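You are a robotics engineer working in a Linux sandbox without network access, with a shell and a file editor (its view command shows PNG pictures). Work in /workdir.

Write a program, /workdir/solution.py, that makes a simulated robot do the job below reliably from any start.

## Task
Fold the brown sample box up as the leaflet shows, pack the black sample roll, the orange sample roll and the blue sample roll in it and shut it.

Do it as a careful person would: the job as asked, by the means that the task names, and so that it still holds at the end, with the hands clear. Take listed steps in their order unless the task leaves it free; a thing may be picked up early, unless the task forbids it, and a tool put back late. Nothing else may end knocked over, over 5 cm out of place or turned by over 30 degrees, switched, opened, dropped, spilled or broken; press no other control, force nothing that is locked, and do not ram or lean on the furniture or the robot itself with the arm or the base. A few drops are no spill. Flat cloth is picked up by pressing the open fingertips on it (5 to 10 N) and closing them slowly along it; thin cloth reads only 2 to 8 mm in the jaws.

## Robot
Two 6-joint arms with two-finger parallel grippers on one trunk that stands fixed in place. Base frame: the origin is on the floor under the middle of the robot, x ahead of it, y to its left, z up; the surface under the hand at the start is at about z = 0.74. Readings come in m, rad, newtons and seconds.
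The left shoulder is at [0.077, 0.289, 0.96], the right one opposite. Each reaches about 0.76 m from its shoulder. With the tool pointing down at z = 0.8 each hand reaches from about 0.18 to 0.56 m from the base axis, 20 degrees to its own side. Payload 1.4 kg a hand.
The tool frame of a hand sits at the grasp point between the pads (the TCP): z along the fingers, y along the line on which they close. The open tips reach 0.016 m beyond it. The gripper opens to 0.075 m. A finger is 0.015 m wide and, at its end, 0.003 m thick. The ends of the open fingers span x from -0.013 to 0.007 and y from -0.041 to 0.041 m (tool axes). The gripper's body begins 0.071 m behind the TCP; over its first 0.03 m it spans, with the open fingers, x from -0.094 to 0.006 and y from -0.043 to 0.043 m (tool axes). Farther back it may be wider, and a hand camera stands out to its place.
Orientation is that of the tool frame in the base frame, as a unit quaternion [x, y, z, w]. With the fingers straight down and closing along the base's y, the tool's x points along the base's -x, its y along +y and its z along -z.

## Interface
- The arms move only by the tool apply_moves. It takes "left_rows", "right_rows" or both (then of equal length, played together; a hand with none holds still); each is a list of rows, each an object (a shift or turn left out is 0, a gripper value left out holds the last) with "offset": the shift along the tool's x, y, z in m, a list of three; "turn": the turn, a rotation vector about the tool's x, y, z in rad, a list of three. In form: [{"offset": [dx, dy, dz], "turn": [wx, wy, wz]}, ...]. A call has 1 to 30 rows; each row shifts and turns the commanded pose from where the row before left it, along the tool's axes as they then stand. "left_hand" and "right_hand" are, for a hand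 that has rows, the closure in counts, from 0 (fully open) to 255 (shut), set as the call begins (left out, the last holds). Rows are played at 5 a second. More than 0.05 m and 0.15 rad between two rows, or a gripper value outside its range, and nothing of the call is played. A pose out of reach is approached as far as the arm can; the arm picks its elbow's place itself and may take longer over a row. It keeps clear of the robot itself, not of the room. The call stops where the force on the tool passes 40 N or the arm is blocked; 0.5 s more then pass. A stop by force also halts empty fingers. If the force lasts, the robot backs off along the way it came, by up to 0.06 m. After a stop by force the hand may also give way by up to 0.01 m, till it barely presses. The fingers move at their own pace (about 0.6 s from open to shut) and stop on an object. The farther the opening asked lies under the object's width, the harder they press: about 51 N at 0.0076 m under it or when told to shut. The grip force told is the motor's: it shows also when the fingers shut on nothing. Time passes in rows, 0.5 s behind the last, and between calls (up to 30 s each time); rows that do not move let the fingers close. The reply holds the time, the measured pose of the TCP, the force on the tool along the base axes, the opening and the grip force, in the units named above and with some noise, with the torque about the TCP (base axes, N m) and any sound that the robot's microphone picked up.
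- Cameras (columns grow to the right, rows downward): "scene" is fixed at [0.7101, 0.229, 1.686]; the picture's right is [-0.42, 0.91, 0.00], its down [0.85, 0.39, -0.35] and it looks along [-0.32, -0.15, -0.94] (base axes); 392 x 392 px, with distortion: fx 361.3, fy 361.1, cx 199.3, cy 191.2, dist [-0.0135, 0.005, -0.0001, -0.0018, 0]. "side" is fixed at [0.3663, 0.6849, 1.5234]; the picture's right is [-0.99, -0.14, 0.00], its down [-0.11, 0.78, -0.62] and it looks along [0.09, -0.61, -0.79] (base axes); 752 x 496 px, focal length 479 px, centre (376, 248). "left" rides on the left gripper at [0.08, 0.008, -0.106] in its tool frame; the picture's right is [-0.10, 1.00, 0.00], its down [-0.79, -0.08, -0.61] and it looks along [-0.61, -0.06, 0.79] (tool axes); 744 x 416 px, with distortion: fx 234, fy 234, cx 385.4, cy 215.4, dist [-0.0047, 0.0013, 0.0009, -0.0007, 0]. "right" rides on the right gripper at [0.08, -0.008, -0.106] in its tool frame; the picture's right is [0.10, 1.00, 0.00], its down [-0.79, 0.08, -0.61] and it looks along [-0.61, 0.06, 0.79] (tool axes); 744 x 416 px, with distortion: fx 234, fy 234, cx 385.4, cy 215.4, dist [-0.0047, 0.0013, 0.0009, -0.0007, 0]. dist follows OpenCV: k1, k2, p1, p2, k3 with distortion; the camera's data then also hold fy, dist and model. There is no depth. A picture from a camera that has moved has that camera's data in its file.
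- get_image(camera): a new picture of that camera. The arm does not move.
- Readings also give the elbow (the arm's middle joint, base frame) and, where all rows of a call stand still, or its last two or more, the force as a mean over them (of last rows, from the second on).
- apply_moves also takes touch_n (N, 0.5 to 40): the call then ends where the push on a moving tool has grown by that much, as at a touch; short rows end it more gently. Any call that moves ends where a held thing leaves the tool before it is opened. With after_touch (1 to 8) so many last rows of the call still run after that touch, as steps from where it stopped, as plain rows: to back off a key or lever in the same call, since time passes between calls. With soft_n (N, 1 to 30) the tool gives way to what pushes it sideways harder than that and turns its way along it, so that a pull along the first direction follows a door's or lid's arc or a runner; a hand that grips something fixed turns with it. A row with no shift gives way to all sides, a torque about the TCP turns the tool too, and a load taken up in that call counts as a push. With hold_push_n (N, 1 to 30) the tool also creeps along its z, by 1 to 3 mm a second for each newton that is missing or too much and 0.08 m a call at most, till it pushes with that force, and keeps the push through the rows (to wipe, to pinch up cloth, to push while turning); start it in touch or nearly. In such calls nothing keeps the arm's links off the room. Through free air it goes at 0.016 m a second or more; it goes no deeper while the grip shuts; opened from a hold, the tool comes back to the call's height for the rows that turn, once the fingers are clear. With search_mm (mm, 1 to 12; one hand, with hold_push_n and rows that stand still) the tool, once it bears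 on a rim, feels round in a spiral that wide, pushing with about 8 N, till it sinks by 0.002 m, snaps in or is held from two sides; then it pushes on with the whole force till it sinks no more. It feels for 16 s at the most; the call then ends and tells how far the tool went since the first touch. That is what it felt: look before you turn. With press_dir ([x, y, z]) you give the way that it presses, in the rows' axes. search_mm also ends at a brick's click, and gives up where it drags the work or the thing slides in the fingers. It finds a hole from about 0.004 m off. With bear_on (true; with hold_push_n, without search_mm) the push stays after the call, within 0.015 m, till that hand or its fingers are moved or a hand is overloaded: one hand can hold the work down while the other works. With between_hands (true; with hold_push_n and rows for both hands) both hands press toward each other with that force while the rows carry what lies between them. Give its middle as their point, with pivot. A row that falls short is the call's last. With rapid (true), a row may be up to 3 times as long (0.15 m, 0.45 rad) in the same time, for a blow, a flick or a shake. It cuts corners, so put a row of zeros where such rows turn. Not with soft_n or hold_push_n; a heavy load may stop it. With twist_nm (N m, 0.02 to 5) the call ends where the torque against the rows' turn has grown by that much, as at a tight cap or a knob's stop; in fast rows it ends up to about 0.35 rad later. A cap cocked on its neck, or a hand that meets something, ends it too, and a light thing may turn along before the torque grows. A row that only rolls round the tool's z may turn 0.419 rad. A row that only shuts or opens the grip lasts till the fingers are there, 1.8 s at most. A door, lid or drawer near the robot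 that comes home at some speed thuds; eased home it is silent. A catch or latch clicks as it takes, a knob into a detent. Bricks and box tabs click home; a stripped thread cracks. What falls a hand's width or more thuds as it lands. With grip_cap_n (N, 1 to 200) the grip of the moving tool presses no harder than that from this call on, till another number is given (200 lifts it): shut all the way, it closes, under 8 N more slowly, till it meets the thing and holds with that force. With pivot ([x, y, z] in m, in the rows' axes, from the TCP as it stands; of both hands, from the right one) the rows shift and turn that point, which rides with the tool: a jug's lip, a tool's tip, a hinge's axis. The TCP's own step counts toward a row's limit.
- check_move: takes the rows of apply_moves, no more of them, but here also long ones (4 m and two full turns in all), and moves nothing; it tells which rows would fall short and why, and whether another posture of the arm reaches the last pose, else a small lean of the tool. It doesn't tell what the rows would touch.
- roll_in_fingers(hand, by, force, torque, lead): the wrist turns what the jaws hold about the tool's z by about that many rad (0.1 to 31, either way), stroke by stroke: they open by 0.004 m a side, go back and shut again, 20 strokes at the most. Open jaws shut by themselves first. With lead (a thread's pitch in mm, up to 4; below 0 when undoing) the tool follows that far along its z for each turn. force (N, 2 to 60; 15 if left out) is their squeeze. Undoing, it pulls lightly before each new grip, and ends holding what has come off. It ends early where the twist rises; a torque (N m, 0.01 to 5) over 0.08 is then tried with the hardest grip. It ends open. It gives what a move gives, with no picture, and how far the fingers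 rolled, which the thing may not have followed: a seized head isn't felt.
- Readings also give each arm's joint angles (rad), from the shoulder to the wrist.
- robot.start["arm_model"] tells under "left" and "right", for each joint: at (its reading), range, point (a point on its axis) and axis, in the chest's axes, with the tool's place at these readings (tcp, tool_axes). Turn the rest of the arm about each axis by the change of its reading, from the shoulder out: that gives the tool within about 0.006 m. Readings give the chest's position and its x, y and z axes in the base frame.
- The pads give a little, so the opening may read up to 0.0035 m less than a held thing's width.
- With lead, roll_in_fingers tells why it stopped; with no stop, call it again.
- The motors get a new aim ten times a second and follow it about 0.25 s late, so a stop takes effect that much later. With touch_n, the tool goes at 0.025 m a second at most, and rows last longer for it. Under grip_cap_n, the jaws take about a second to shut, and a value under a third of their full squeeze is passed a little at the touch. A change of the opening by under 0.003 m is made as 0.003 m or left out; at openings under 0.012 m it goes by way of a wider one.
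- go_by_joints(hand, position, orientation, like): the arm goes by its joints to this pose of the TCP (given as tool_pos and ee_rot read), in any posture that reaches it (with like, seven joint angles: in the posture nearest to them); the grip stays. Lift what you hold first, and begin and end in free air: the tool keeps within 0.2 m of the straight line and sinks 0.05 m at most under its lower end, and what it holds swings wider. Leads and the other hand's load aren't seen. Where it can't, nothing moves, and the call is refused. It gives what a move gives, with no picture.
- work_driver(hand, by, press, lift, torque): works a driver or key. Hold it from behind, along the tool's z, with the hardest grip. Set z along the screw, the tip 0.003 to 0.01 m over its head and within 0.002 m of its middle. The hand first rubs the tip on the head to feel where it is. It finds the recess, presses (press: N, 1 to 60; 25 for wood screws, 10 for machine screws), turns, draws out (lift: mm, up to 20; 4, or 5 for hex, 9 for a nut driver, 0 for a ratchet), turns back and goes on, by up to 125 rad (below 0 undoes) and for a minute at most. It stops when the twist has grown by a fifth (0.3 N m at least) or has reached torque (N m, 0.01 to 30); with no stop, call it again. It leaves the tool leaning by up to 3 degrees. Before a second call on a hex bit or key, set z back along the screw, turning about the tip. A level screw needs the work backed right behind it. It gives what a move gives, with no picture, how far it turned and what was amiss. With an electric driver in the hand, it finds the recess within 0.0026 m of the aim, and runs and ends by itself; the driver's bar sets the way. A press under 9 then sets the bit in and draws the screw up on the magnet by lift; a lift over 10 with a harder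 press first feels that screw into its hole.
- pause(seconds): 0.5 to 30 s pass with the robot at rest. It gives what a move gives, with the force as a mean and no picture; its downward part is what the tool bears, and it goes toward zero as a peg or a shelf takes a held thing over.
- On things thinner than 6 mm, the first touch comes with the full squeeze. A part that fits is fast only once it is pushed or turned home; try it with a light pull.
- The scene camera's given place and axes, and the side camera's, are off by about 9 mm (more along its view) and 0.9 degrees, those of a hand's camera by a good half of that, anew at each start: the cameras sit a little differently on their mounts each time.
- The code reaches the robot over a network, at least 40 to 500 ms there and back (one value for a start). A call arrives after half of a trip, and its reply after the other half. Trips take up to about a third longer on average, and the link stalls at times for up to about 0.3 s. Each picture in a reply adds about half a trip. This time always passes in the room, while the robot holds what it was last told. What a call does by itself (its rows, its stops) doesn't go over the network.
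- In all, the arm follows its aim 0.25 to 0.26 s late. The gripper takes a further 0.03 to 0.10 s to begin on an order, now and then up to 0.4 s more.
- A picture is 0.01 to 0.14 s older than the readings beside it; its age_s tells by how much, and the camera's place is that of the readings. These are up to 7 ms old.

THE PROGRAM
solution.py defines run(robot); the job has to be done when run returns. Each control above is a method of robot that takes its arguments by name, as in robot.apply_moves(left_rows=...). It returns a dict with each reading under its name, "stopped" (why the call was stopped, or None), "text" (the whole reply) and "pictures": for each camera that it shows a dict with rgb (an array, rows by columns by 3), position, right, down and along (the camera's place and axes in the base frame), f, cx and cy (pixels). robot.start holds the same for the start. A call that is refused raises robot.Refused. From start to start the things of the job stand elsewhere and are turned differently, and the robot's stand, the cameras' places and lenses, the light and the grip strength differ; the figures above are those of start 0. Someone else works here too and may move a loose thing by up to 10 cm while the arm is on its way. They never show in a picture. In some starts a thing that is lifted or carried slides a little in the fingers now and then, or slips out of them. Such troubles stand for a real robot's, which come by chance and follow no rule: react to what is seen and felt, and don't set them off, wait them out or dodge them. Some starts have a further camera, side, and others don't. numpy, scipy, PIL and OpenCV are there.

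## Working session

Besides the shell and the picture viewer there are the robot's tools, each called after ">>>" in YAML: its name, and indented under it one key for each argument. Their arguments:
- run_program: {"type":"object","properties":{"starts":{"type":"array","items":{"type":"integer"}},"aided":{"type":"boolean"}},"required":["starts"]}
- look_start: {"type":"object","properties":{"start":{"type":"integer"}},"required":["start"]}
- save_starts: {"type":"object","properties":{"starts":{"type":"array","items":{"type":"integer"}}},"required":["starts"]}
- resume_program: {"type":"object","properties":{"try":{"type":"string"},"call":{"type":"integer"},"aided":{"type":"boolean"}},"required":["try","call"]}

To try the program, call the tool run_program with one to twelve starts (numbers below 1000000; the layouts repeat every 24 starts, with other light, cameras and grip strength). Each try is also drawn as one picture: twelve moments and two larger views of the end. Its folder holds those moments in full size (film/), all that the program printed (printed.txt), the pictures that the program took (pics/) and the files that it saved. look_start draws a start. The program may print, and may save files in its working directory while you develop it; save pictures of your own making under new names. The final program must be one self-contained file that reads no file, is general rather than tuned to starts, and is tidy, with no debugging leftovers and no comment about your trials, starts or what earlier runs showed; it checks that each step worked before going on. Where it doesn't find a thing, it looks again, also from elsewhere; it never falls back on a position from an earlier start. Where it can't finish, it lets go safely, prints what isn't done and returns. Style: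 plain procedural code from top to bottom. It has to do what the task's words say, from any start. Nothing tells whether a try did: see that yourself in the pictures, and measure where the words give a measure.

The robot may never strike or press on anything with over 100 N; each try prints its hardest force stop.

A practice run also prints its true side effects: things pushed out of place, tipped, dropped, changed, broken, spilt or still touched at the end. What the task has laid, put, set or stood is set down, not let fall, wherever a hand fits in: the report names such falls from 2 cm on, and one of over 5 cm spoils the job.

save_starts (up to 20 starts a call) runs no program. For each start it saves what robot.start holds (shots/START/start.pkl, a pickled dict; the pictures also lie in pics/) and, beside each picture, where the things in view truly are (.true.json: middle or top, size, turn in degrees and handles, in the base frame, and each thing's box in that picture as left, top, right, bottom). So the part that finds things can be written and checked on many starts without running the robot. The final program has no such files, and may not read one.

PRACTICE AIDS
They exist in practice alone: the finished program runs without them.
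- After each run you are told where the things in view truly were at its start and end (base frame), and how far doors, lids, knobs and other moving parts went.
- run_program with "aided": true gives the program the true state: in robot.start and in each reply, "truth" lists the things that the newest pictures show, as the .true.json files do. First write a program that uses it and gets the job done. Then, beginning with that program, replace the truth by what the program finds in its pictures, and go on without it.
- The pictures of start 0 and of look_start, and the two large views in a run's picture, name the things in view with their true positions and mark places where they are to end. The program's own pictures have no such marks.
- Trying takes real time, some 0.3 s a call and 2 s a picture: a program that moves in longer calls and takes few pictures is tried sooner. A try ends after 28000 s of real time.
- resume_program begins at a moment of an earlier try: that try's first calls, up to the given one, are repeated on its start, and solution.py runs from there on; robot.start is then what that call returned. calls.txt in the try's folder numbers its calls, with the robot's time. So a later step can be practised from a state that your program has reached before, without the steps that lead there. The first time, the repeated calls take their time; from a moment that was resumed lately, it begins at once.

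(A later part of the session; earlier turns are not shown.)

```bash
cd /workdir; cat src/h_rolls.py src/i_run.py src/z_dev.py; cat exp/i2.py; cat tools/relook.py tools/looks.py tools/N.py tools/lg.py
```

```text
# ------------------------------------------------------------------ the rolls

SLOTS = ((0, 0.035), (0.035, -0.03), (-0.035, -0.03))
ASIDE = grid(np.arange(0.28, 0.6, 0.02), (-0.32, -0.34, -0.36), [TABLE])
AROUND = grid(np.arange(-0.05, 0.051, 0.003), np.arange(-0.05, 0.051, 0.003), [0])


def roll_grips(pitches, yaws=(0, 20, -20, 40, -40, 60, -60, 90, -90)):
    """Ways to grip a roll, about its foot: at it and above it."""
    tools = np.array([tip_at((0.008 + pitch / 1e4) * Z, downward(yaw, pitch)) for pitch in pitches for yaw in yaws])
    return np.stack([tools, shift(0.07 * Z) @ tools], 1)


def rate_grips(ways, spots):
    return rate('right', np.array([shift(spot) for spot in spots]), ways)


def locate_roll(roll):
    """Find a roll on the table: from above it, or else with the right hand's camera from several places."""
    park('right')
    for camera, y in (('scene', None), ('right', None), ('right', -0.25), ('right', -0.05)):
        if y:
            travel('right', shift(0.38, y, 0.93) @ downward(0), 0.9)
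        spot, like = find_roll(picture(camera), roll, CELLS[now.inside.ravel() > 0])
        if like > 0.62:
            now.rolls[roll] = spot
            return
    raise Stuck(f'no camera shows the {roll} roll')


def see_roll(roll, spot):
    view = picture('right')
    spot, like = find_roll(view, roll, spot + AROUND)
    if like < 0.4:
        raise Stuck(f'the {roll} roll is not where it should be')
    return shift(fit_roll(view, roll, spot))


def pick_roll(roll, ways, later=0.5):
    """Grip the roll by the way that suits best, now and later. Gives that grip, and the roll's foot as the hand saw it."""
    spot = now.rolls[roll]
    others = [other + ROLL_RADIUS * CIRCLE + z * Z for name, other in now.rolls.items() if name != roll for z in (0.01, 0.025)]
    gaps = clearance(shift(spot) @ ways[:, 0], 0.075, np.vstack([*others, carried(now.box, surface(now.folds)) - 0.006 * Z]))
    suits = np.minimum(rate_grips(ways, [spot])[0], later)
    suits += (suits > 0.05) * (1 + np.minimum(gaps, 0.008).clip(-0.01) / 0.015) - rank(ways)
    grip, above = ways[suits.argmax()]
    set_jaws('right', 0.075, rows=1)
    travel('right', command_for('right', above, shift(spot)))
    first = see_roll(roll, spot)
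    settle('right', command_for('right', shift(0.03 * Z) @ grip, first))
    foot = see_roll(roll, first[:3, 3])
    if np.linalg.norm((foot - first)[:2, 3]) > 0.015:
        raise Stuck(f'the {roll} roll has moved')
    correct('right', command_for('right', grip, foot), 4)
    set_jaws('right', 0, 15, 6)
    if not holds_roll('right'):
        raise Stuck(f'the fingers missed the {roll} roll')
    return grip, foot


def set_roll_down(tool):
    """Lower the held roll till it bears on what is under it, open the jaws a little and rise."""
    correct('right', shift(0.012 * Z) @ tool, 4)
    move('right', loaded('right', shift(-0.014 * Z) @ now.command['right'], -3 * Z), step=0.008)
    move('right', reading('right'))
    set_jaws('right', 0.066)
    withdraw('right')


def free_aside(roll):
    """How well each spot on the right suits a roll: on the table, clear of other things, and easy to take from."""
    free = [(on_map(now.inside, ASIDE) - 0.04) / 0.03, (apart(ASIDE) - 0.05) / 0.03,
            rate_grips(roll_grips((0, 15)), ASIDE).max(1) - 0.2,
            *[(np.linalg.norm(ASIDE - other, axis=1) - 0.075) / 0.03 for name, other in now.rolls.items() if name != roll]]
    return np.minimum(np.min(free, 0), 0.4)


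def set_aside(roll):
    """Carry a roll, low over the table, to a free spot on the right, with an eye on whether the others have moved."""
    ways, spot = roll_grips((0, 15, 28, 38, 44, 50)), now.rolls[roll]
    grip, foot = pick_roll(roll, ways, np.minimum(rate_grips(ways, ASIDE), free_aside(roll)[:, None]).max(0))
    move('right', command_for('right', shift(0.04 * Z) @ grip, foot), step=0.02)
    spots = CELLS[now.inside.ravel() > 0]
    for camera in ('scene', 'right'):
        view = picture(camera)
        sights = {other: find_roll(view, other, spots) for other in now.rolls if other != roll}
        now.rolls.update({other: found for other, (found, like) in sights.items() if like > 0.62})
        worth = np.minimum(rate_grips(np.array([[grip]]), ASIDE)[:, 0], free_aside(roll))
        goal = ASIDE[(worth - 0.5 * np.linalg.norm(ASIDE - spot, axis=1)).argmax()]
        there, spots = command_for('right', grip, shift(*goal[:2], foot[2, 3])), goal + 1.5 * AROUND
        move('right', shift(0.04 * Z) @ there, step=0.02)
    set_roll_down(there)
    now.rolls[roll] = goal


def easy_to_take(spot):
    return rate_grips(roll_grips((0, 15)), [spot]).max() > 0.2


def clear_rolls():
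    for roll, spot in sorted(now.rolls.items(), key=lambda each: each[1][0]):
        if spot[1] > -0.275 or not easy_to_take(spot):
            set_aside(roll)


def rolls_are_clear():
    for roll in ROLLS:
        locate_roll(roll)
    return all(spot[1] < -0.265 for spot in now.rolls.values())


def packing_ways(slot, pitches=(0, 15)):
    return shift(*slot, CARD) @ roll_grips(pitches, (0, 15, -15))


def pack(roll, slot):
    """Carry a roll low up to the box, lift it just over the front wall and set it down on the floor."""
    if now.hold is not None:
        release_front()
    if better_place(('right', packing_ways(slot))) is not None:
        hold_front(*closing_needs(), ('right', packing_ways(slot)))
        release_front()
    park('left')
    locate_roll(roll)
    if not easy_to_take(now.rolls[roll]):
        set_aside(roll)
    pitch = max((0, 15), key=lambda pitch: min(best_way('right', packing_ways(slot, [pitch]))[1], 0.3,
                                               rate_grips(roll_grips([pitch]), [now.rolls[roll]]).max()))
    tool = choose('right', packing_ways(slot, [pitch]))[0]
    grip, foot = pick_roll(roll, roll_grips([pitch]))
    now.seen['right'] = shift(0, 0, foot[2, 3] - TABLE) @ now.box
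    before = shift(0, -0.15 - slot[1], 0) @ tool
    move('right', command_for('right', shift(0.038 * Z) @ grip, foot), command_for('right', shift(0.035 * Z) @ before),
         step=0.02)
    look('right', afresh=True)
    correct('right', command_for('right', shift(0.05 * Z) @ before), 4)
    move('right', trailed('right', command_for('right', shift(0.05 * Z) @ tool), 4), step=0.02)
    look('right')
    correct('right', command_for('right', shift(0.04 * Z) @ tool), 4)
    set_roll_down(command_for('right', tool))


def is_packed(roll):
    overlook('right', ['floor'])
    spots = carried(now.seen['right'], grid(np.arange(-0.056, 0.057, 0.003), np.arange(-0.056, 0.063, 0.003), [CARD]))
    if find_roll(now.view, roll, spots)[1] < 0.4:
        return False
    del now.rolls[roll]
    return True


# ------------------------------------------------------------------ the job

ATTEMPTS = 5


def get_ready(robot):
    """Measure the fingers in their cameras, find the blank and chart the table."""
    now.robot, now.reply = robot, robot.start
    now.command, now.astray = {hand: reading(hand) for hand in SIGN}, set()
    now.cast, now.seen, now.rolls, now.hold, now.clicked, now.attempt, now.lost = {}, {}, {}, None, False, 0, False
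    now.folds, now.doubts = dict.fromkeys(NAMES[1:], 0), dict.fromkeys(NAMES[1:], 0.3)
    now.inside, now.apart, now.scene_fix = np.ones(MAP_SHAPE), np.ones(MAP_SHAPE), np.eye(4)
    shots, now.slant = robot.start['pictures'], {hand: np.zeros(3) for hand in SIGN}
    now.tips = {hand: find_tips(hand, view_of(hand, shots[hand])) for hand in SIGN}
    views = [picture(camera, shots[camera]) for camera in CAMERAS]
    now.box = lying_at(place_of(find_box(views[0], ANYWHERE)[0]))
    survey()
    chart_table(align(views + [picture(camera) for camera in CAMERAS]))
    now.doubts = dict.fromkeys(NAMES[1:], 1.5)


def let_all_go():
    """Set down what is held, open the jaws and draw the hands back; the lower one, which holds the box, goes last."""
    now.hold = None
    if holds_roll('right'):
        drop = carried(reading('right'), TIP)[2] - TABLE - 0.008
        move('right', reading('right'), shift(-drop * Z) @ reading('right'), step=0.008)
    for hand in sorted(SIGN, key=lambda hand: -carried(reading(hand), TIP)[2]):
        move(hand, reading(hand))
        if reading(hand)[2, 3] < 0.94:
            set_jaws(hand, 0.075 if opening(hand) > 0.004 else 0.025, rows=4)
            move(hand, reading(hand) @ BACK, shift(0.03 * Z) @ reading(hand) @ BACK, step=0.015)


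def carry_out(words, panels, action, check):
    """Do one step and check it. After a mishap: let go, look at everything anew and try again."""
    for now.attempt in range(ATTEMPTS):
        try:
            if now.lost:
                let_all_go()
                expect(15, {panel: now.folds[panel] for panel in panels})
                survey()
                now.lost = False
                if check():
                    return
            action()
            if check():
                return
            print(f'To {words} did not work at once.')
        except (Stuck, now.robot.Refused) as trouble:
            print(f'Trouble when trying to {words}: {trouble}')
            now.lost = True
    raise Stuck(f'I could not {words}')


def fold_pack_and_shut():
    carry_out('find the rolls', (), lambda: [locate_roll(roll) for roll in ROLLS], lambda: len(now.rolls) == len(ROLLS))
    carry_out('move the rolls out of the way', (), clear_rolls, rolls_are_clear)
    carry_out('fold the side walls up', (), fold_sides, lambda: now.folds['right side'] > 35 and stand('left', SIDES, *SIDES_UP))
    carry_out('fold the back ears in', BACK_EARS, lambda: fold_ears('left', BACK_EARS, 150, 82),
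              lambda: stand('right', BACK_EARS, 82))
    carry_out('fold the front ears in', FRONT_EARS, lambda: fold_ears('right', FRONT_EARS, 144, 78),
              lambda: stand('left', FRONT_EARS, 78))
    carry_out('raise the front wall', STRIP, tip_box, lambda: stand('right', STRIP[:1], 20))
    carry_out('set the side walls upright', SIDES, square_sides, lambda: stand('right', SIDES, SIDES_SQUARE))
    carry_out('roll the inner wall over', STRIP, roll_front_wall_over, front_wall_holds)
    carry_out('raise the back wall', LID, raise_back_wall, lambda: lid_is_up(35))
    carry_out("fold the lid's wings in", LID + WINGS, lambda: fold_wings(84), lambda: stand('left', WINGS, 84))
    carry_out("fold the lid's flap in", (*LID, 'lid flap'), fold_flap, lambda: stand('left', ['lid flap'], *FLAP_REST))
    carry_out('stand the lid up', LID, bend_lid_up, lambda: lid_is_up(48))
    for roll, slot in zip(ROLLS, SLOTS):
        carry_out(f'pack the {roll} roll', (), lambda: pack(roll, slot), lambda: is_packed(roll))
    carry_out('shut the lid', LID, shut_lid, lid_is_shut)


def run(robot):
    try:
        get_ready(robot)
        fold_pack_and_shut()
    except Stuck as why:
        print(f'The job is not done: {why}, nor any step after that.')
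    for _ in range(2):
        try:
            if now.lost or now.hold is not None:
                let_all_go()
            for hand in SIGN:
                park(hand)
            return
        except (Stuck, robot.Refused):
            now.lost = True


# ================= development overlay: only logs
import pickle, base64, time, builtins
np.set_printoptions(precision=3, suppress=True, linewidth=200)
SH={'left side':'LS','right side':'RS','left front ear':'LFE','right front ear':'RFE','left back ear':'LBE','right back ear':'RBE','front wall':'FW','wall top':'WT','inner wall':'IW','back wall':'BW','lid':'LID','lid flap':'FL','left lid wing':'LW','right lid wing':'RW'}
TR = {}; DRY = False; DEV = SimpleNamespace(step=0, first=0, last=99, tmax=2400, sights=[], fresh=set(), t0=time.process_time())
class Enough(Exception): pass
class Spy:
    def __init__(s, robot, n): s.r = robot; s.n = n; s.start = robot.start; s.Refused = robot.Refused; s.note(robot.start, 'start')
    def note(s, r, name):
        tr = r.get('truth')
        if tr:
            new = {t['name'].replace('brown sample box', '').strip(): t for t in (tr['things'] if isinstance(tr, dict) else tr)}; TR.update(new); DEV.fresh = set(new)
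            if 'lid' in new and 'back wall' not in new and '' in new and not new['']['tilt'] > 6: guess_bw()
        with open('log.pkl', 'ab') as f: pickle.dump((s.n, name, {k: v for k, v in r.items() if k not in ('pictures', 'truth')}, dict(getattr(now, 'command', {})), dict(TR)), f)
        ex = [l for l in r['text'].split('\n') if l and not l.startswith(('left_', 'right_', 'chest', 't:', 'stopped')) and 'allow a turn' not in l and 'stops so far' not in l]
        if name not in ('get_image', 'start', 'pause') and (ex or r['stopped']): print('   |', s.n, name[:2], str(r['stopped'] or '')[:80], ' / '.join(ex)[:150])
    def __getattr__(s, name):
        def call(**kw):
            if now.reply['t'] > DEV.tmax: raise Enough
            s.n += 1; r = getattr(s.r, name)(**kw); s.note(r, name); return r
        return call
def guess_bw():
    p = carried(inverse(tbox()), TR['lid']['pivot']); TR['back wall'] = {'now': float(np.degrees(np.arctan2(p[2] - 0.0015 - 2 * (TR['']['centre'][2] - 0.7415), p[1] - 0.0866)))}; DEV.fresh.add('back wall')
def tfolds(): return {k: TR[k]['now'] if k in TR else 0 for k in SH}
def tbox(): return lying_at([*TR['']['centre'][:2], TR['']['yaw']])
def ints(v): return str(np.round(v).astype(int).tolist()).replace(' ', '')
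def state(every=False):
    T = tfolds() if TR else now.folds; s = []
    for k in SH:
        t, e = T[k], now.folds[k]; new = k in DEV.fresh or not TR
        if (every and max(abs(t), abs(e)) > 2.5) or abs(t - DEV.told.get(k, 0)) > 3.5 or (new and abs(t - e) > 5):
            s.append(f'{SH[k]}{t:.0f}' + ('' if new else '?') + (f'/{e:.0f}' if abs(t - e) > 1.5 else '')); DEV.told[k] = t
    return ' '.join(s)
DEV.told = {}
def tell(tag='', hand=None, every=False):
    s = f"{now.robot.n} t{now.reply['t']:.0f} {tag} {state(every)} box{ints(place_of(tbox() if '' in TR else now.box) * [1000, 1000, 1])}"
    if '' in TR: s += (' tilt%d' % TR['']['tilt'] if TR['']['tilt'] > 2 else '') + ' e' + ints((place_of(now.box) - place_of(tbox())) * [1000, 1000, 1])
    if hand in now.seen: s += f" tip{ints(tip_in_box(hand) * 1000)} w{opening(hand) * 1000:.1f} F{ints(now.box[:3, :3].T @ now.reply[hand + '_contact_force'])}"
    print(s)
def print(*a):
    if DRY: return builtins.print(*a)
    with open('out.txt', 'a') as f: builtins.print(*[round(x, 2) if isinstance(x, float) else x for x in a], file=f)
    if a and isinstance(a[0], str) and a[0].startswith(('The job', 'Trouble', 'To ', 'END')): builtins.print(a[0][:150])
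def snapshot(): return {k: v for k, v in vars(now).items() if k not in ('robot', 'reply', 'view')}
def mark(name): pickle.dump((now.robot.n, snapshot(), TR, DEV.step), open(f'state_{name}.pkl', 'wb'))
def traced(name, hand=None):
    f = globals()[name]
    def g(*a, **k):
        r = f(*a, **k); tell(' ' + name + ''.join(' ' + SH.get(x, x) for x in a if isinstance(x, str) and x not in SIGN), a[0] if a and isinstance(a[0], str) and a[0] in SIGN else hand); return r
    globals()[name] = g
_look, _see, _carry_out, _ready, _run, _best, _see_roll, _locate = look, see_box, carry_out, get_ready, run, best_way, see_roll, locate_roll
def see_box(*a):
    r = _see(*a); DEV.sights.append(r[-1]); return r
def look(hand, afresh=False):
    DEV.sights = []; before = pickle.dumps({k: v for k, v in snapshot().items() if k not in ('inside', 'apart')}); r = _look(hand, afresh)
    with open('looks.pkl', 'ab') as f: pickle.dump((now.robot.n, hand, afresh, before, now.reply | {'pictures': None, 'truth': None}, dict(TR), set(DEV.fresh), r, dict(now.folds), now.seen[hand], DEV.sights, dict(now.slant)), f)
    if not r or max(DEV.sights) < 0.7: tell(f'  LOOK {r} q{np.round(DEV.sights, 2).tolist()}', hand)
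    return r
def best_way(hand, ways, near=None):
    r = _best(hand, ways, near); import sys; who = sys._getframe(1).f_code.co_name
    if r[1] < 0.15 and who[0] != '<' and who != 'best_ear_way': print('   poor way', who, hand, r[0], round(r[1], 2))
    return r
_see_lift = see_lift
def see_lift(a):
    r = _see_lift(a); tell(f' see_lift {r:.1f}', 'left'); return r
def roll_error(roll, spot): return ints((spot - TR[roll + ' sample roll']['centre'] + 0.0125 * Z) * 1000) if roll + ' sample roll' in TR else ''
def see_roll(roll, spot):
    r = _see_roll(roll, spot); print('  see_roll', now.robot.n, roll, ints(r[:3, 3] * 1000), 'e', roll_error(roll, r[:3, 3])); return r
def locate_roll(roll):
    _locate(roll); print('  locate', roll, ints(now.rolls[roll] * 1000), 'e', roll_error(roll, now.rolls[roll]))
def carry_out(words, *a):
    DEV.step += 1
    if DEV.step <= DEV.first: return
    if DEV.step > DEV.last: raise Enough
    _carry_out(words, *a); tell(f'== {DEV.step} {words} a{now.attempt} cpu{time.process_time() - DEV.t0:.0f}:', every=True); mark(DEV.step)
def get_ready(robot):
    if not STATE:
        now.reply = robot.start; _ready(Spy(robot, 0)); return tell('ready')
    n, st, tr, DEV.first = pickle.loads(base64.b64decode(STATE)); now.scene_fix = np.eye(4); now.astray = set(); now.slant = {h: np.zeros(3) for h in SIGN}; vars(now).update(st); TR.update(tr); DEV.told = tfolds()
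    now.reply = robot.start; now.robot = Spy(robot, n)
    if 'left_tool_pos' not in now.reply: now.reply = now.robot.r.pause(seconds=0.5)
def run(robot):
    try: _run(robot)
    except Enough: pass
    print(f"END step {DEV.step} t{now.reply['t']:.0f} " + state(True))
for n in 'push_blank hold_down take carry_for overbend let_go nudge_blank heave_edge heave_blank overlook survey press_wall_top push_inner_wall_down pick_roll set_roll_down push_lid lower_lid leave_lid tuck_flap let_all_go'.split():
    traced(n, {'nudge_blank': 'left', 'heave_edge': 'left', 'lower_lid': 'left', 'push_inner_wall_down': 'right', 'heave_blank': 'left', 'push_lid': 'left', 'tuck_flap': 'left', 'press_wall_top': 'right', 'pick_roll': 'right'}.get(n))
ATTEMPTS = 3; DEV.tmax = 1650
exec(open('/workdir/tools/looks.py').read())
I=[]
for a in sys.argv[1:]:
    r,s,n=a.split(':'); d=f'/workdir/runs/{int(r):03d}_start'+s; n=int(n); x=looks(d)[n]; h=x[1]
    now.slant={h:np.zeros(3) for h in SIGN}; now.scene_fix=np.eye(4); vars(now).update(pickle.loads(x[3])); now.reply=x[4]; j=shot_of(d,n)
    now.robot=SimpleNamespace(get_image=lambda camera:{'pictures':{camera:j}}); f=lambda F:' '.join(f'{SH[k]}{v:.0f}' for k,v in F.items() if abs(v)>2)
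    print(a,h,'prior',f(now.folds),'doubts',f({k:v for k,v in now.doubts.items() if v>4})); ok=look(h,x[2]); print(ok,'seen',f(now.folds),'| true',f(tfolds(x[5])),'slant',np.degrees(now.slant[h]))
    im=j['rgb'][...,::-1].copy(); e=edges_in(now.view,now.seen[h]@frames(now.folds)); print(agreement(now.view,now.seen[h]@frames(now.folds)),agreement(now.view,now.seen[h]@frames(tfolds(x[5]))))
    for p,k in zip(e.pixels,e.kinds): cv2.circle(im,tuple(np.int32(p).tolist()),1,[(0,0,255),(255,0,0),(0,255,255)][k],-1)
    I.append(im)
tile(I,2 if len(I)>1 else 1)
exec(open('/workdir/tools/N.py').read())
def looks(d):
    L={}
    try:
        with open(d+'/looks.pkl','rb') as f:
            while True:
                x=pickle.load(f); L[x[0]]=x
    except (EOFError,FileNotFoundError): pass
    return L
def shot_of(d,n):
    calls=[int(l.split()[0]) for l in open(d+'/calls.txt') if 'get_image' in l]
    f=[f for f in sorted(glob.glob(d+'/pics/*.json')) if '/000_' not in f and 'true' not in f][calls.index(n)]
    j=json.load(open(f)); j['rgb']=cv2.imread(f[:-4]+'png')[...,::-1].copy(); j['file']=f; return j
import sys,glob,pickle,json
sys.path.insert(0,'/workdir/tools')
exec(''.join(open(f).read() for f in sorted(glob.glob('/workdir/src/[a-y]_*.py'))))
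np.set_printoptions(precision=3,suppress=True,linewidth=200)
SH={'left side':'LS','right side':'RS','left front ear':'LFE','right front ear':'RFE','left back ear':'LBE','right back ear':'RBE','front wall':'FW','wall top':'WT','inner wall':'IW','back wall':'BW','lid':'LID','lid flap':'FL','left lid wing':'LW','right lid wing':'RW'}
def lying(*p): return lying_at(p)
def yaw_of(T): return place_of(T)[2]
def rundir(n,s=''): return sorted(glob.glob(f'/workdir/runs/{n:03d}_*{s}'))[0]
def readlog(d):
    out=[]
    with open(d+'/log.pkl','rb') as f:
        while True:
            try: out.append(pickle.load(f))
            except EOFError: return out
def ypr(T):
    M=T[:3,:3]*[-1,1,-1]; return np.degrees([np.arctan2(-M[0,1],M[1,1]),-np.arctan2(-M[2,0],M[2,2]),np.arcsin(M[2,1])])
def tbox(TR): return lying(*TR['']['centre'][:2],TR['']['yaw'])
def tfolds(TR): return {k:TR[k]['now'] if k in TR else 0 for k in SH}
def tile(I,c,name='a'):
    while len(I)%c: I.append(0*I[0])
    cv2.imwrite(f'/workdir/v/{name}.png',np.vstack([np.hstack(I[i:i+c]) for i in range(0,len(I),c)]))
def maps(): return {**pickle.load(open('/workdir/tools/maps0.pkl','rb')),**pickle.load(open('/workdir/tools/maps1.pkl','rb'))}
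exec(open('/workdir/tools/N.py').read())
now.inside=now.apart=np.ones(MAP_SHAPE)
h=sys.argv[4] if len(sys.argv)>4 else 'left'; W=sys.argv[5].split(',') if len(sys.argv)>5 else SH.values()
d=rundir(int(sys.argv[1].split(":")[0]),"start"+sys.argv[1].split(":")[1] if ":" in sys.argv[1] else "")
L={}
try:
    with open(d+'/looks.pkl','rb') as f:
        while True:
            x=pickle.load(f); L[x[0]]=x
except (EOFError,FileNotFoundError): pass
i=lambda v:str(np.round(v).astype(int).tolist()).replace(' ','')
S=None; tips=np.zeros(3)
for n,name,r,c,TR in readlog(d):
    if n in L and L[n][1]==h: S=L[n][9]; tips=pickle.loads(L[n][3])['tips'][h]
    if int(sys.argv[2])<=n<=int(sys.argv[3]):
        if n in L and L[n][1]==h: E=inverse(tbox(TR))@S; print(n,'look: seen-true',i(E[:3,3]*1000),i(np.degrees(Rotation.from_matrix(E[:3,:3]).as_rotvec())),'tips',i(tips*1000),'q%.2f'%max(L[n][10]))
        if 'left_tool_pos' not in r: continue
        now.reply=r; B=tbox(TR); P=S if S is not None else B; T=inverse(P)@reading(h)@shift(tips); C=inverse(P)@c[h]@shift(tips); D=inverse(B)@reading(h)
        print(n,'s',i(carried(T,TIP)*1000),i(ypr(T)),'r',i(carried(D,TIP)*1000),'c',i(carried(C,TIP)*1000),'w%.0f'%(opening(h)*1000),'F',i(B[:3,:3].T@r[h+'_contact_force']),'B',i(place_of(B)*[1000,1000,1]),' '.join(f'{SH[k]}{v:.0f}' for k,v in tfolds(TR).items() if abs(v)>2 and SH[k] in W),(r['stopped'] or '')[:12])
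```

```bash
cd /workdir; grep -n -A14 "== 8" runs/070_start1/out.txt | head -40; grep -n -A10 "== 8" runs/070_start15/out.txt | head -30; python3 tools/relook.py 70:1:447 70:15:456 70:19:366
```

```text
92:433 t849 == 8 roll the inner wall over a0 cpu40: LS90 RS88 LFE90 RFE90 LBE88 RBE90 FW89 WT80 IW99 BW-0/3 LID0/-3 box[411,120,8] e[-2,-14,2]
93-442 t864  take floor  box[410,123,9] e[3,-9,-1] tip[3,-81,18] w8.7 F[0,1,1]
94-447 t874   LOOK False q[0.2, 0.15, 0.2, 0.23, 0.24]  box[411,107,8] tilt23 e[3,-2,0] tip[-13,343,16] w40.0 F[-1,0,1]
95-Trouble when trying to raise the back wall: the box is not where it should be
96-451 t880  let_all_go BW-2/3 box[412,111,8] e[2,-6,0]
97-454 t888  survey  box[412,111,8] e[-6,0,1]
98-457 t894  overlook  box[412,111,8] e[3,-6,1] tip[-13,105,122] w75.0 F[-2,0,0]
99-467 t911  take floor  box[412,110,8] e[5,-7,0] tip[-29,-83,16] w8.5 F[-1,-1,0]
100-472 t920   LOOK False q[0.26, 0.14, 0.16, 0.22, 0.25]  box[412,95,7] tilt23 e[6,0,1] tip[-12,343,18] w40.0 F[1,1,1]
101-Trouble when trying to raise the back wall: the box is not where it should be
102-476 t927  let_all_go  box[412,97,7] e[6,-2,1]
103-479 t934  survey  box[412,97,7] e[-6,0,1]
104-482 t940  overlook  box[412,97,7] e[3,-7,1] tip[-12,105,122] w75.0 F[-1,1,0]
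105-493 t958  take floor  box[412,96,7] e[1,-5,0] tip[-32,-83,17] w8.5 F[-1,0,0]
106-498 t966   LOOK True q[0.53, 0.24, 0.03, 0.02, 0.24]  box[414,84,6] tilt23 e[0,-1,1] tip[-39,328,9] w40.0 F[0,2,0]
96:441 t790 == 8 roll the inner wall over a0 cpu51: LS89 RS91/89 LFE90 RFE90 LBE89 RBE88/89 FW89 WT80 IW98 BW-0/3 LID0/-3 box[403,107,7] e[5,-14,-5]
97-451 t805  take floor  box[403,108,7] e[-2,-5,3] tip[1,-83,18] w8.6 F[-2,-1,0]
98-456 t812   LOOK False q[0.07, 0.19, 0.16, 0.15, 0.21]  box[404,97,7] tilt23 e[-1,-2,3] tip[-11,344,21] w39.7 F[1,1,1]
99-Trouble when trying to raise the back wall: the box is not where it should be
100-460 t818  let_all_go  box[403,102,7] e[0,-7,3]
101-463 t825  survey BW0/6 box[403,102,7] e[-7,-11,0]
102-466 t830  overlook  box[403,102,7] e[-3,-8,-5] tip[-16,91,126] w74.8 F[-2,1,0]
103-477 t845  take floor  box[403,104,7] e[-2,-5,3] tip[-30,-83,18] w8.6 F[-2,-1,1]
104-482 t852   LOOK False q[0.06, 0.16, 0.21, 0.07, 0.23] IW102/100 box[404,92,7] tilt23 e[-1,-1,3] tip[-12,343,19] w39.7 F[2,3,0]
105-Trouble when trying to raise the back wall: the box is not where it should be
106-486 t858  let_all_go  box[403,96,6] e[0,-5,4]
70:1:447 left prior RS89 LS89 RFE90 LFE90 RBE89 LBE89 FW89 WT79 IW100 BW3 LID-3 doubts BW5 LID5
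False seen RS89 LS89 RFE90 LFE90 RBE89 LBE89 FW89 WT79 IW100 BW3 LID-3 | true LS90 RS88 LFE90 RFE90 LBE88 RBE90 FW90 WT80 IW101 slant [-5.603 -2.736  0.   ]
(np.float64(10.390333512783112), np.float64(195.2030413219814)) (np.float64(8.00137196806089), np.float64(198.79603710862946))
70:15:456 left prior RS89 LS89 RFE90 LFE91 RBE88 LBE90 FW88 WT79 IW100 BW3 LID-3 doubts BW5 LID5
False seen RS89 LS89 RFE90 LFE91 RBE88 LBE90 FW88 WT79 IW100 BW3 LID-3 | true LS89 RS91 LFE90 RFE90 LBE89 RBE88 FW90 WT80 IW101 slant [ 0.839 -4.981  0.   ]
(np.float64(12.075692641590292), np.float64(326.3333640649977)) (np.float64(19.66663786586332), np.float64(317.02495410681087))
70:19:366 left prior RS89 LS89 RFE90 LFE90 RBE88 LBE90 FW90 WT79 IW100 BW3 LID-3 doubts BW5 LID5
False seen RS89 LS89 RFE90 LFE90 RBE88 LBE90 FW90 WT79 IW100 BW3 LID-3 | true LS90 RS89 LFE90 RFE90 LBE89 RBE88 FW90 WT80 IW101 slant [3.043 0.069 0.   ]
(np.float64(22.51669878052764), np.float64(113.04410169528519)) (np.float64(12.045731193988349), np.float64(130.4504523545206))
```

View /workdir/v/a.png

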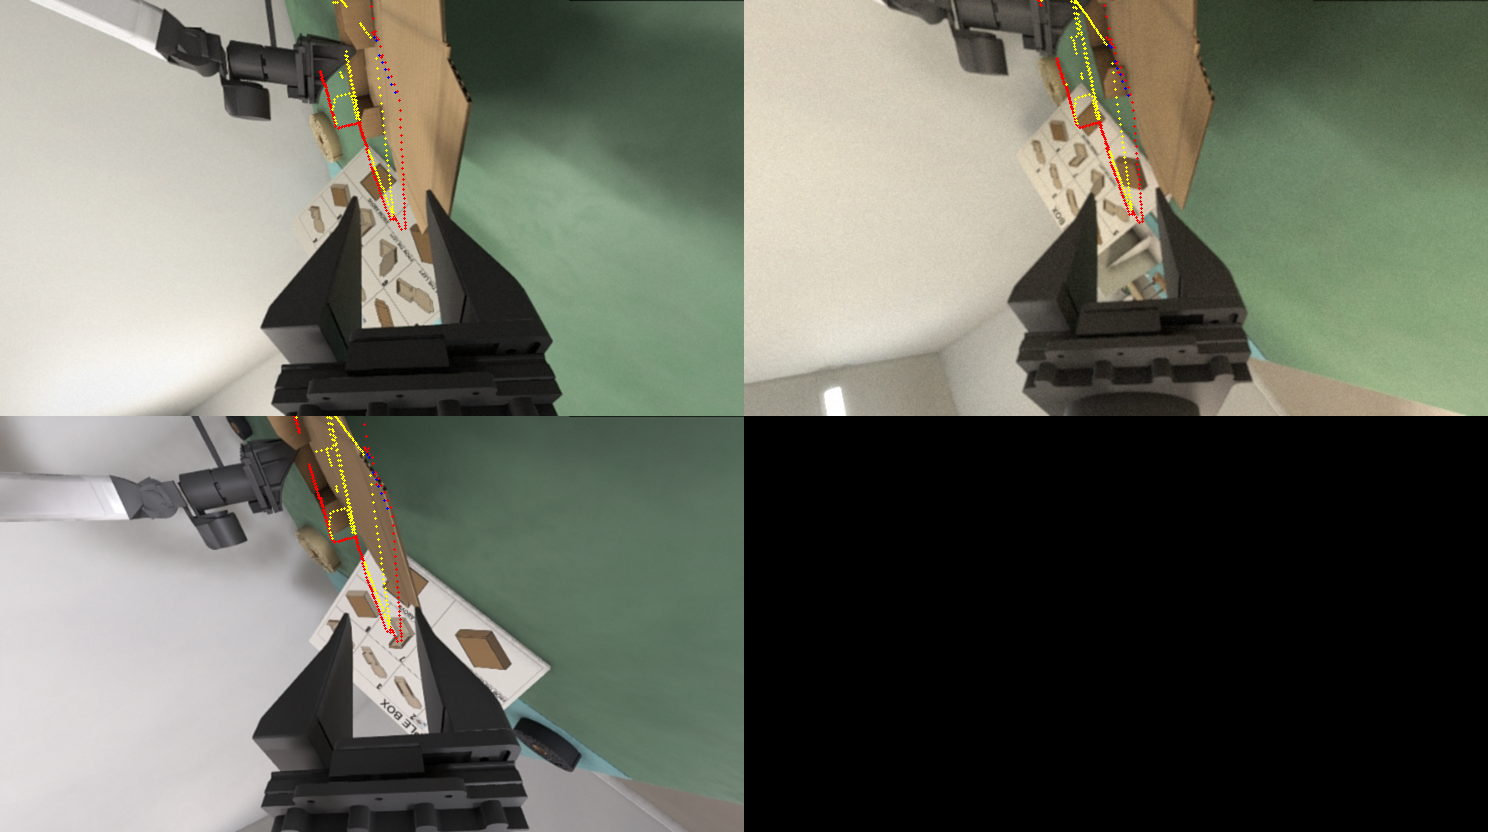

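```bash
cd /workdir; sed -n '/== 8/,$p' runs/070_start19/out.txt | cut -c1-190
```

```text
351 t628 == 8 roll the inner wall over a0 cpu32: LS90 RS89 LFE90 RFE90 LBE89 RBE88 FW89 WT80 IW99 BW-0/3 LID0/-3 box[392,23,12] e[1,8,6]
361 t644  take floor  box[392,24,12] e[-1,3,-1] tip[1,-83,17] w8.7 F[-2,-1,-1]
366 t651   LOOK False q[0.41, 0.2, 0.01, 0.04, 0.43]  box[395,14,11] tilt24 e[-3,5,0] tip[-12,345,21] w39.7 F[0,1,0]
Trouble when trying to raise the back wall: the box is not where it should be
370 t657  let_all_go  box[394,16,10] e[-2,3,1]
373 t663  survey  box[394,16,10] e[12,-3,1]
376 t670  overlook  box[394,16,10] e[13,8,7] tip[7,82,125] w74.8 F[-2,1,-1]
386 t685  take floor  box[394,17,10] e[0,3,-1] tip[-29,-83,18] w8.7 F[-1,-1,-1]
396 t698  take FL FL13/1 box[396,7,10] tilt24 e[-1,5,-1] tip[0,299,-4] w2.0 F[0,0,0]
402 t736  overbend BW61/0 LID6/-3 FL-9/1 box[394,27,10] e[0,-7,-1] tip[-12,188,193] w2.0 F[0,1,2]
405 t738  let_go BW29 LID-0 FL0 box[394,26,10] e[25,0,7] tip[-1,198,226] w25.2 F[0,-1,-2]
408 t743  overlook  box[393,26,10] e[13,2,7] tip[12,83,144] w74.8 F[0,1,0]
To raise the back wall did not work at once.
411 t748  carry_for  box[412,44,6] e[3,11,-1] tip[-35,-89,21] w8.7 F[-3,-2,1]
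422 t763  take FL FL16/2 box[417,40,5] tilt26 e[-1,7,0] tip[0,270,105] w2.0 F[-1,0,0]
430 t804  overbend BW65/30 LID4/-2 FL-6/2 box[416,61,6] tilt3 e[-1,-6,-1] tip[-2,188,199] w2.0 F[4,1,4]
433 t806  let_go BW43/39 LID0/2 FL-0/2 box[416,60,6] tilt3 e[26,-6,6] tip[-37,203,222] w24.9 F[0,-1,-1]
436 t811  overlook  box[415,59,6] tilt3 e[17,11,7] tip[-86,66,184] w74.8 F[0,2,0]
436 t811 == 9 raise the back wall a2 cpu44: LS90 RS89 LFE90 RFE90 LBE89 RBE88? FW90 WT81/79 IW99 BW41 box[415,59,6] tilt3 e[17,11,7]
439 t818  carry_for  box[411,47,31] e[4,8,-1] tip[-35,-86,20] w8.7 F[-2,0,0]
450 t833  take RW RW10/-1 box[411,47,31] e[14,-11,4] tip[93,210,117] w2.0 F[0,-1,0]
455 t873  overbend BW54/43 RW88/-1 box[413,47,28] tilt4 e[12,-11,7] tip[86,189,144] w2.0 F[-4,3,-1]
458 t875  let_go BW47/44 RW84/87 box[413,47,28] tilt4 e[20,-1,7] tip[70,200,170] w25.2 F[4,-2,0]
461 t882  overlook  box[412,46,28] tilt4 e[20,3,7] tip[-7,88,180] w74.5 F[0,1,0]
464 t890  carry_for BW42 box[443,52,-14] tilt4 e[-3,3,-1] tip[-28,-83,24] w8.7 F[0,0,2]
474 t903  take LW LW10/-0 box[441,50,-13] e[13,-6,4] tip[-95,211,115] w2.0 F[-1,0,0]
477 t909  overbend BW53/45 LID-4 LW61/-0 box[447,49,-16] tilt3 e[7,-5,7] tip[-74,195,141] w2.0 F[3,1,0]
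480 t912  let_go BW45/43 LW54/55 box[447,49,-16] tilt3 e[28,3,7] tip[-111,186,176] w25.2 F[-5,-2,-2]
483 t918  overlook  box[446,49,-16] tilt3 e[14,-2,8] tip[-29,95,189] w74.8 F[-2,1,0]
486 t924  carry_for BW41 box[437,22,10] e[3,8,0] tip[-35,-87,20] w8.7 F[-1,0,0]
496 t937  take LW BW44/42 FL-2/4 LW66/57 box[436,21,10] e[19,20,7] tip[-85,206,124] w2.3 F[0,0,0]
501 t976  overbend BW50/42 LID1/-2 FL-1/4 LW92/57 box[438,20,10] e[17,21,7] tip[-76,184,144] w2.0 F[3,0,1]
504 t978  let_go BW46/42 box[438,20,10] e[19,22,7] tip[-82,198,179] w25.2 F[-2,0,-2]
507 t985  overlook  box[438,20,10] e[20,9,7] tip[-36,102,192] w75.1 F[-1,1,0]
509 t987  overlook  box[438,20,10] e[19,10,7] tip[-40,89,187] w75.1 F[5,-5,2]
509 t987 == 10 fold the lid's wings in a0 cpu62: LS90 RS89 LFE90 RFE90 LBE89 RBE89? FW90 WT81/79 IW100 BW45/41 LW91 RW84?/87 box[438,20,10] e[19,10,7]
518 t1000  take FL FL15/2 box[438,20,10] e[37,1,7] tip[0,241,147] w2.0 F[0,0,0]
523 t1038  overbend BW35/41 FL83/2 box[438,15,10] e[37,6,7] tip[1,249,134] w2.0 F[1,0,0]
526 t1040  let_go  box[438,15,10] e[27,12,5] tip[-18,218,161] w25.2 F[-2,3,-2]
529 t1045  overlook  box[438,15,10] e[23,8,7] tip[8,153,175] w74.8 F[0,-1,1]
529 t1045 == 11 fold the lid's flap in a0 cpu65: LS90 RS89/90 LFE90 RFE90 LBE89?/88 RBE89? FW90 WT81/79 IW100 BW33/31 FL83/84 LW90 RW84 box[438,15,10] e[23,8,7]
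532 t1050  carry_for  box[417,-1,11] e[-2,6,-1] tip[-28,-87,20] w8.7 F[1,1,1]
545 t1067  push_lid BW92/31 LID30/1 box[417,-2,11] e[12,-1,6] tip[-1,27,145] w0.0 F[-5,7,-1]
547 t1103  leave_lid BW47/31 LID14/1 box[417,-2,11] e[12,-1,6]
550 t1108  overlook  box[417,-2,11] e[18,16,7] tip[-60,63,228] w75.1 F[-2,4,-2]
550 t1108 == 12 stand the lid up a0 cpu68: LS90 RS89 LFE90 RFE90 LBE90/88 RBE89? FW90 WT81/79 IW99 BW46 LID14/12 FL83 LW90 RW84? box[417,-2,11] e[18,16,7]
554 t1112  let_go  box[417,-3,11] e[0,3,-1] tip[-42,-86,61] w29.6 F[6,2,-1]
  locate black [445,-315,740] e [11,4,0]
  see_roll 560 black [444,-317,728] e [10,2,-11]
  see_roll 564 black [442,-317,732] e [8,2,-8]
567 t1132  pick_roll black  box[417,-3,11] e[0,3,-1] tip[-31,-318,4] w51.0 F[1,-1,2]
581 t1148  set_roll_down  box[417,-3,11] e[-4,4,-1]
584 t1152  overlook  box[417,-3,11] e[-1,2,-1] tip[-61,-1,217] w75.1 F[-1,-1,-1]
584 t1152 == 13 pack the black roll a0 cpu69: LS90 RS89?/91 LFE90 RFE90? LBE90 RBE90? FW89 WT81/79 IW98/100 BW44 LID13 FL83 LW90 RW84 box[417,-3,11] e[-1,2,-1]
  locate orange [345,-320,740] e [12,1,0]
  see_roll 589 orange [347,-318,724] e [14,3,-15]
  see_roll 592 orange [343,-319,731] e [10,2,-8]
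595 t1166  pick_roll orange  box[417,-3,11] e[-1,2,-1] tip[-128,-302,1] w50.2 F[-1,1,1]
609 t1183  set_roll_down  box[417,-3,11] e[-3,3,-1]
612 t1186  overlook  box[417,-3,11] e[-1,1,-1] tip[-61,3,220] w75.1 F[0,0,1]
612 t1186 == 14 pack the orange roll a0 cpu70: LS90 RS89?/90 LFE90 RFE90? LBE90 RBE90? FW89 WT81/79 IW98/100 BW44 LID13 FL83/84 LW90 RW84 box[417,-3,11] e[-1,1,-1]
  locate blue [545,-315,740] e [9,1,0]
  see_roll 617 blue [534,-309,722] e [-2,7,-18]
  see_roll 620 blue [533,-312,729] e [-3,4,-11]
623 t1204  pick_roll blue  box[417,-3,11] e[-1,1,-1] tip[66,-326,-3] w50.2 F[2,1,2]
637 t1220  set_roll_down  box[417,-2,11] e[-3,2,-1]
640 t1223  overlook  box[417,-2,11] e[-1,1,-1] tip[-60,1,216] w75.1 F[1,1,0]
640 t1223 == 15 pack the blue roll a0 cpu71: LS90 RS89? LFE90 RFE90? LBE90 RBE90? FW89 WT81/78 IW98/100 BW44 LID13 FL83/85 LW90 RW84/86 box[417,-2,11] e[-1,1,-1]
657 t1245  push_lid BW90/46 LID66/14 box[415,-7,10] e[17,8,6] tip[-4,-21,92] w0.0 F[1,1,1]
665 t1253  lower_lid LID75/68 box[418,-10,12] e[1,4,-3] tip[-2,-25,75] w0.0 F[-2,1,2]
676 t1262  lower_lid LID78/68 FL120/84 box[422,-14,10] e[-3,8,-1] tip[0,-33,67] w0.0 F[-7,8,9]
677 t1264  tuck_flap LID78/68 FL91/84 box[422,-14,10] e[-3,8,-1] tip[0,-33,68] w0.0 F[-1,4,8]
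683 t1269  lower_lid LID78/68 FL109/84 box[437,-36,6] e[-18,30,3] tip[7,-60,67] w0.0 F[-5,8,9]
684 t1275  leave_lid BW52/89 box[431,-28,7] e[-12,22,2]
691 t1286  overlook LID46 FL83 box[431,-28,7] e[16,29,7] tip[-76,64,233] w75.1 F[0,1,-2]
To shut the lid did not work at once.
705 t1305  push_lid BW83/54 LID71/45 box[431,-28,7] e[21,8,6] tip[-5,-18,98] w0.0 F[-2,4,1]
714 t1314  lower_lid BW89/83 LID78/71 box[431,-27,7] e[3,1,-2] tip[-3,-27,75] w0.0 F[0,0,1]
725 t1323  lower_lid BW90/83 LID80/71 FL114/84 box[440,-31,5] e[-6,5,0] tip[3,-38,68] w0.0 F[-3,5,8]
726 t1325  tuck_flap BW90/83 LID80/71 FL93/84 box[442,-32,5] e[-8,6,0] tip[5,-40,68] w0.0 F[-2,3,5]
732 t1330  lower_lid BW90/83 LID80/71 FL98/84 LW87 box[487,-61,-15] e[-53,35,20] tip[31,-80,65] w0.0 F[-2,3,7]
733 t1334  leave_lid BW53/83 LID47/71 FL83 box[467,-47,-16] e[-33,21,21]
740 t1348   LOOK False q[0.11, 0.95, 0.18, 0.95, 0.95] LID47/57 box[467,-47,-16] e[-33,21,21] tip[-49,57,225] w75.1 F[-1,1,-1]
Trouble when trying to shut the lid: the box is not where it should be
742 t1353  let_all_go LID47/57 box[467,-47,-16] e[-33,21,21]
745 t1358  survey LID47/53 box[467,-47,-16] e[11,-3,0]
748 t1365  overlook  box[467,-47,-16] e[16,23,7] tip[-95,-11,224] w75.1 F[-2,3,-1]
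759 t1384  take LS BW18/48 LID101?/50 FL100?/83 box[472,-51,-17] e[-9,5,-1] tip[-77,-25,30] w2.0 F[1,3,8]
760 t1386  carry_for BW18/48 box[465,-50,-14] e[-12,5,-1] tip[-75,-26,30] w2.0 F[1,2,4]
763 t1388   LOOK False q[0.85] BW18/48 box[471,-55,-14] e[-18,10,-1] tip[-80,-34,63] w29.9 F[1,0,-2]
763 t1388  let_go BW18/48 box[471,-55,-14] e[-18,10,-1] tip[-80,-34,63] w29.9 F[1,0,-2]
771 t1401  take floor BW18/29 box[471,-56,-14] e[1,1,-2] tip[-30,-84,17] w8.7 F[-1,-1,1]
776 t1405  let_go BW18/28 box[471,-56,-14] e[0,0,-2] tip[-35,-84,58] w29.6 F[-3,-1,-2]
795 t1429  push_lid BW52/27 LID72/36 FL83 RW83/89 box[480,-74,-21] e[-3,21,13] tip[14,31,126] w0.0 F[-2,8,6]
796 t1434  leave_lid BW24/27 LID49/36 box[471,-70,-15] e[6,17,7]
803 t1447  overlook RW82/89 box[471,-69,-15] e[22,29,7] tip[-125,61,234] w75.1 F[-1,1,-1]
To shut the lid did not work at once.
The job is not done: I could not shut the lid, nor any step after that.
END step 16 t1452 LS88 RS88/91 LFE90 RFE90 LBE90 RBE90? FW89 WT81/78 IW98/100 BW23/26 LID48/46 FL83/85 LW86 RW82?/89
```

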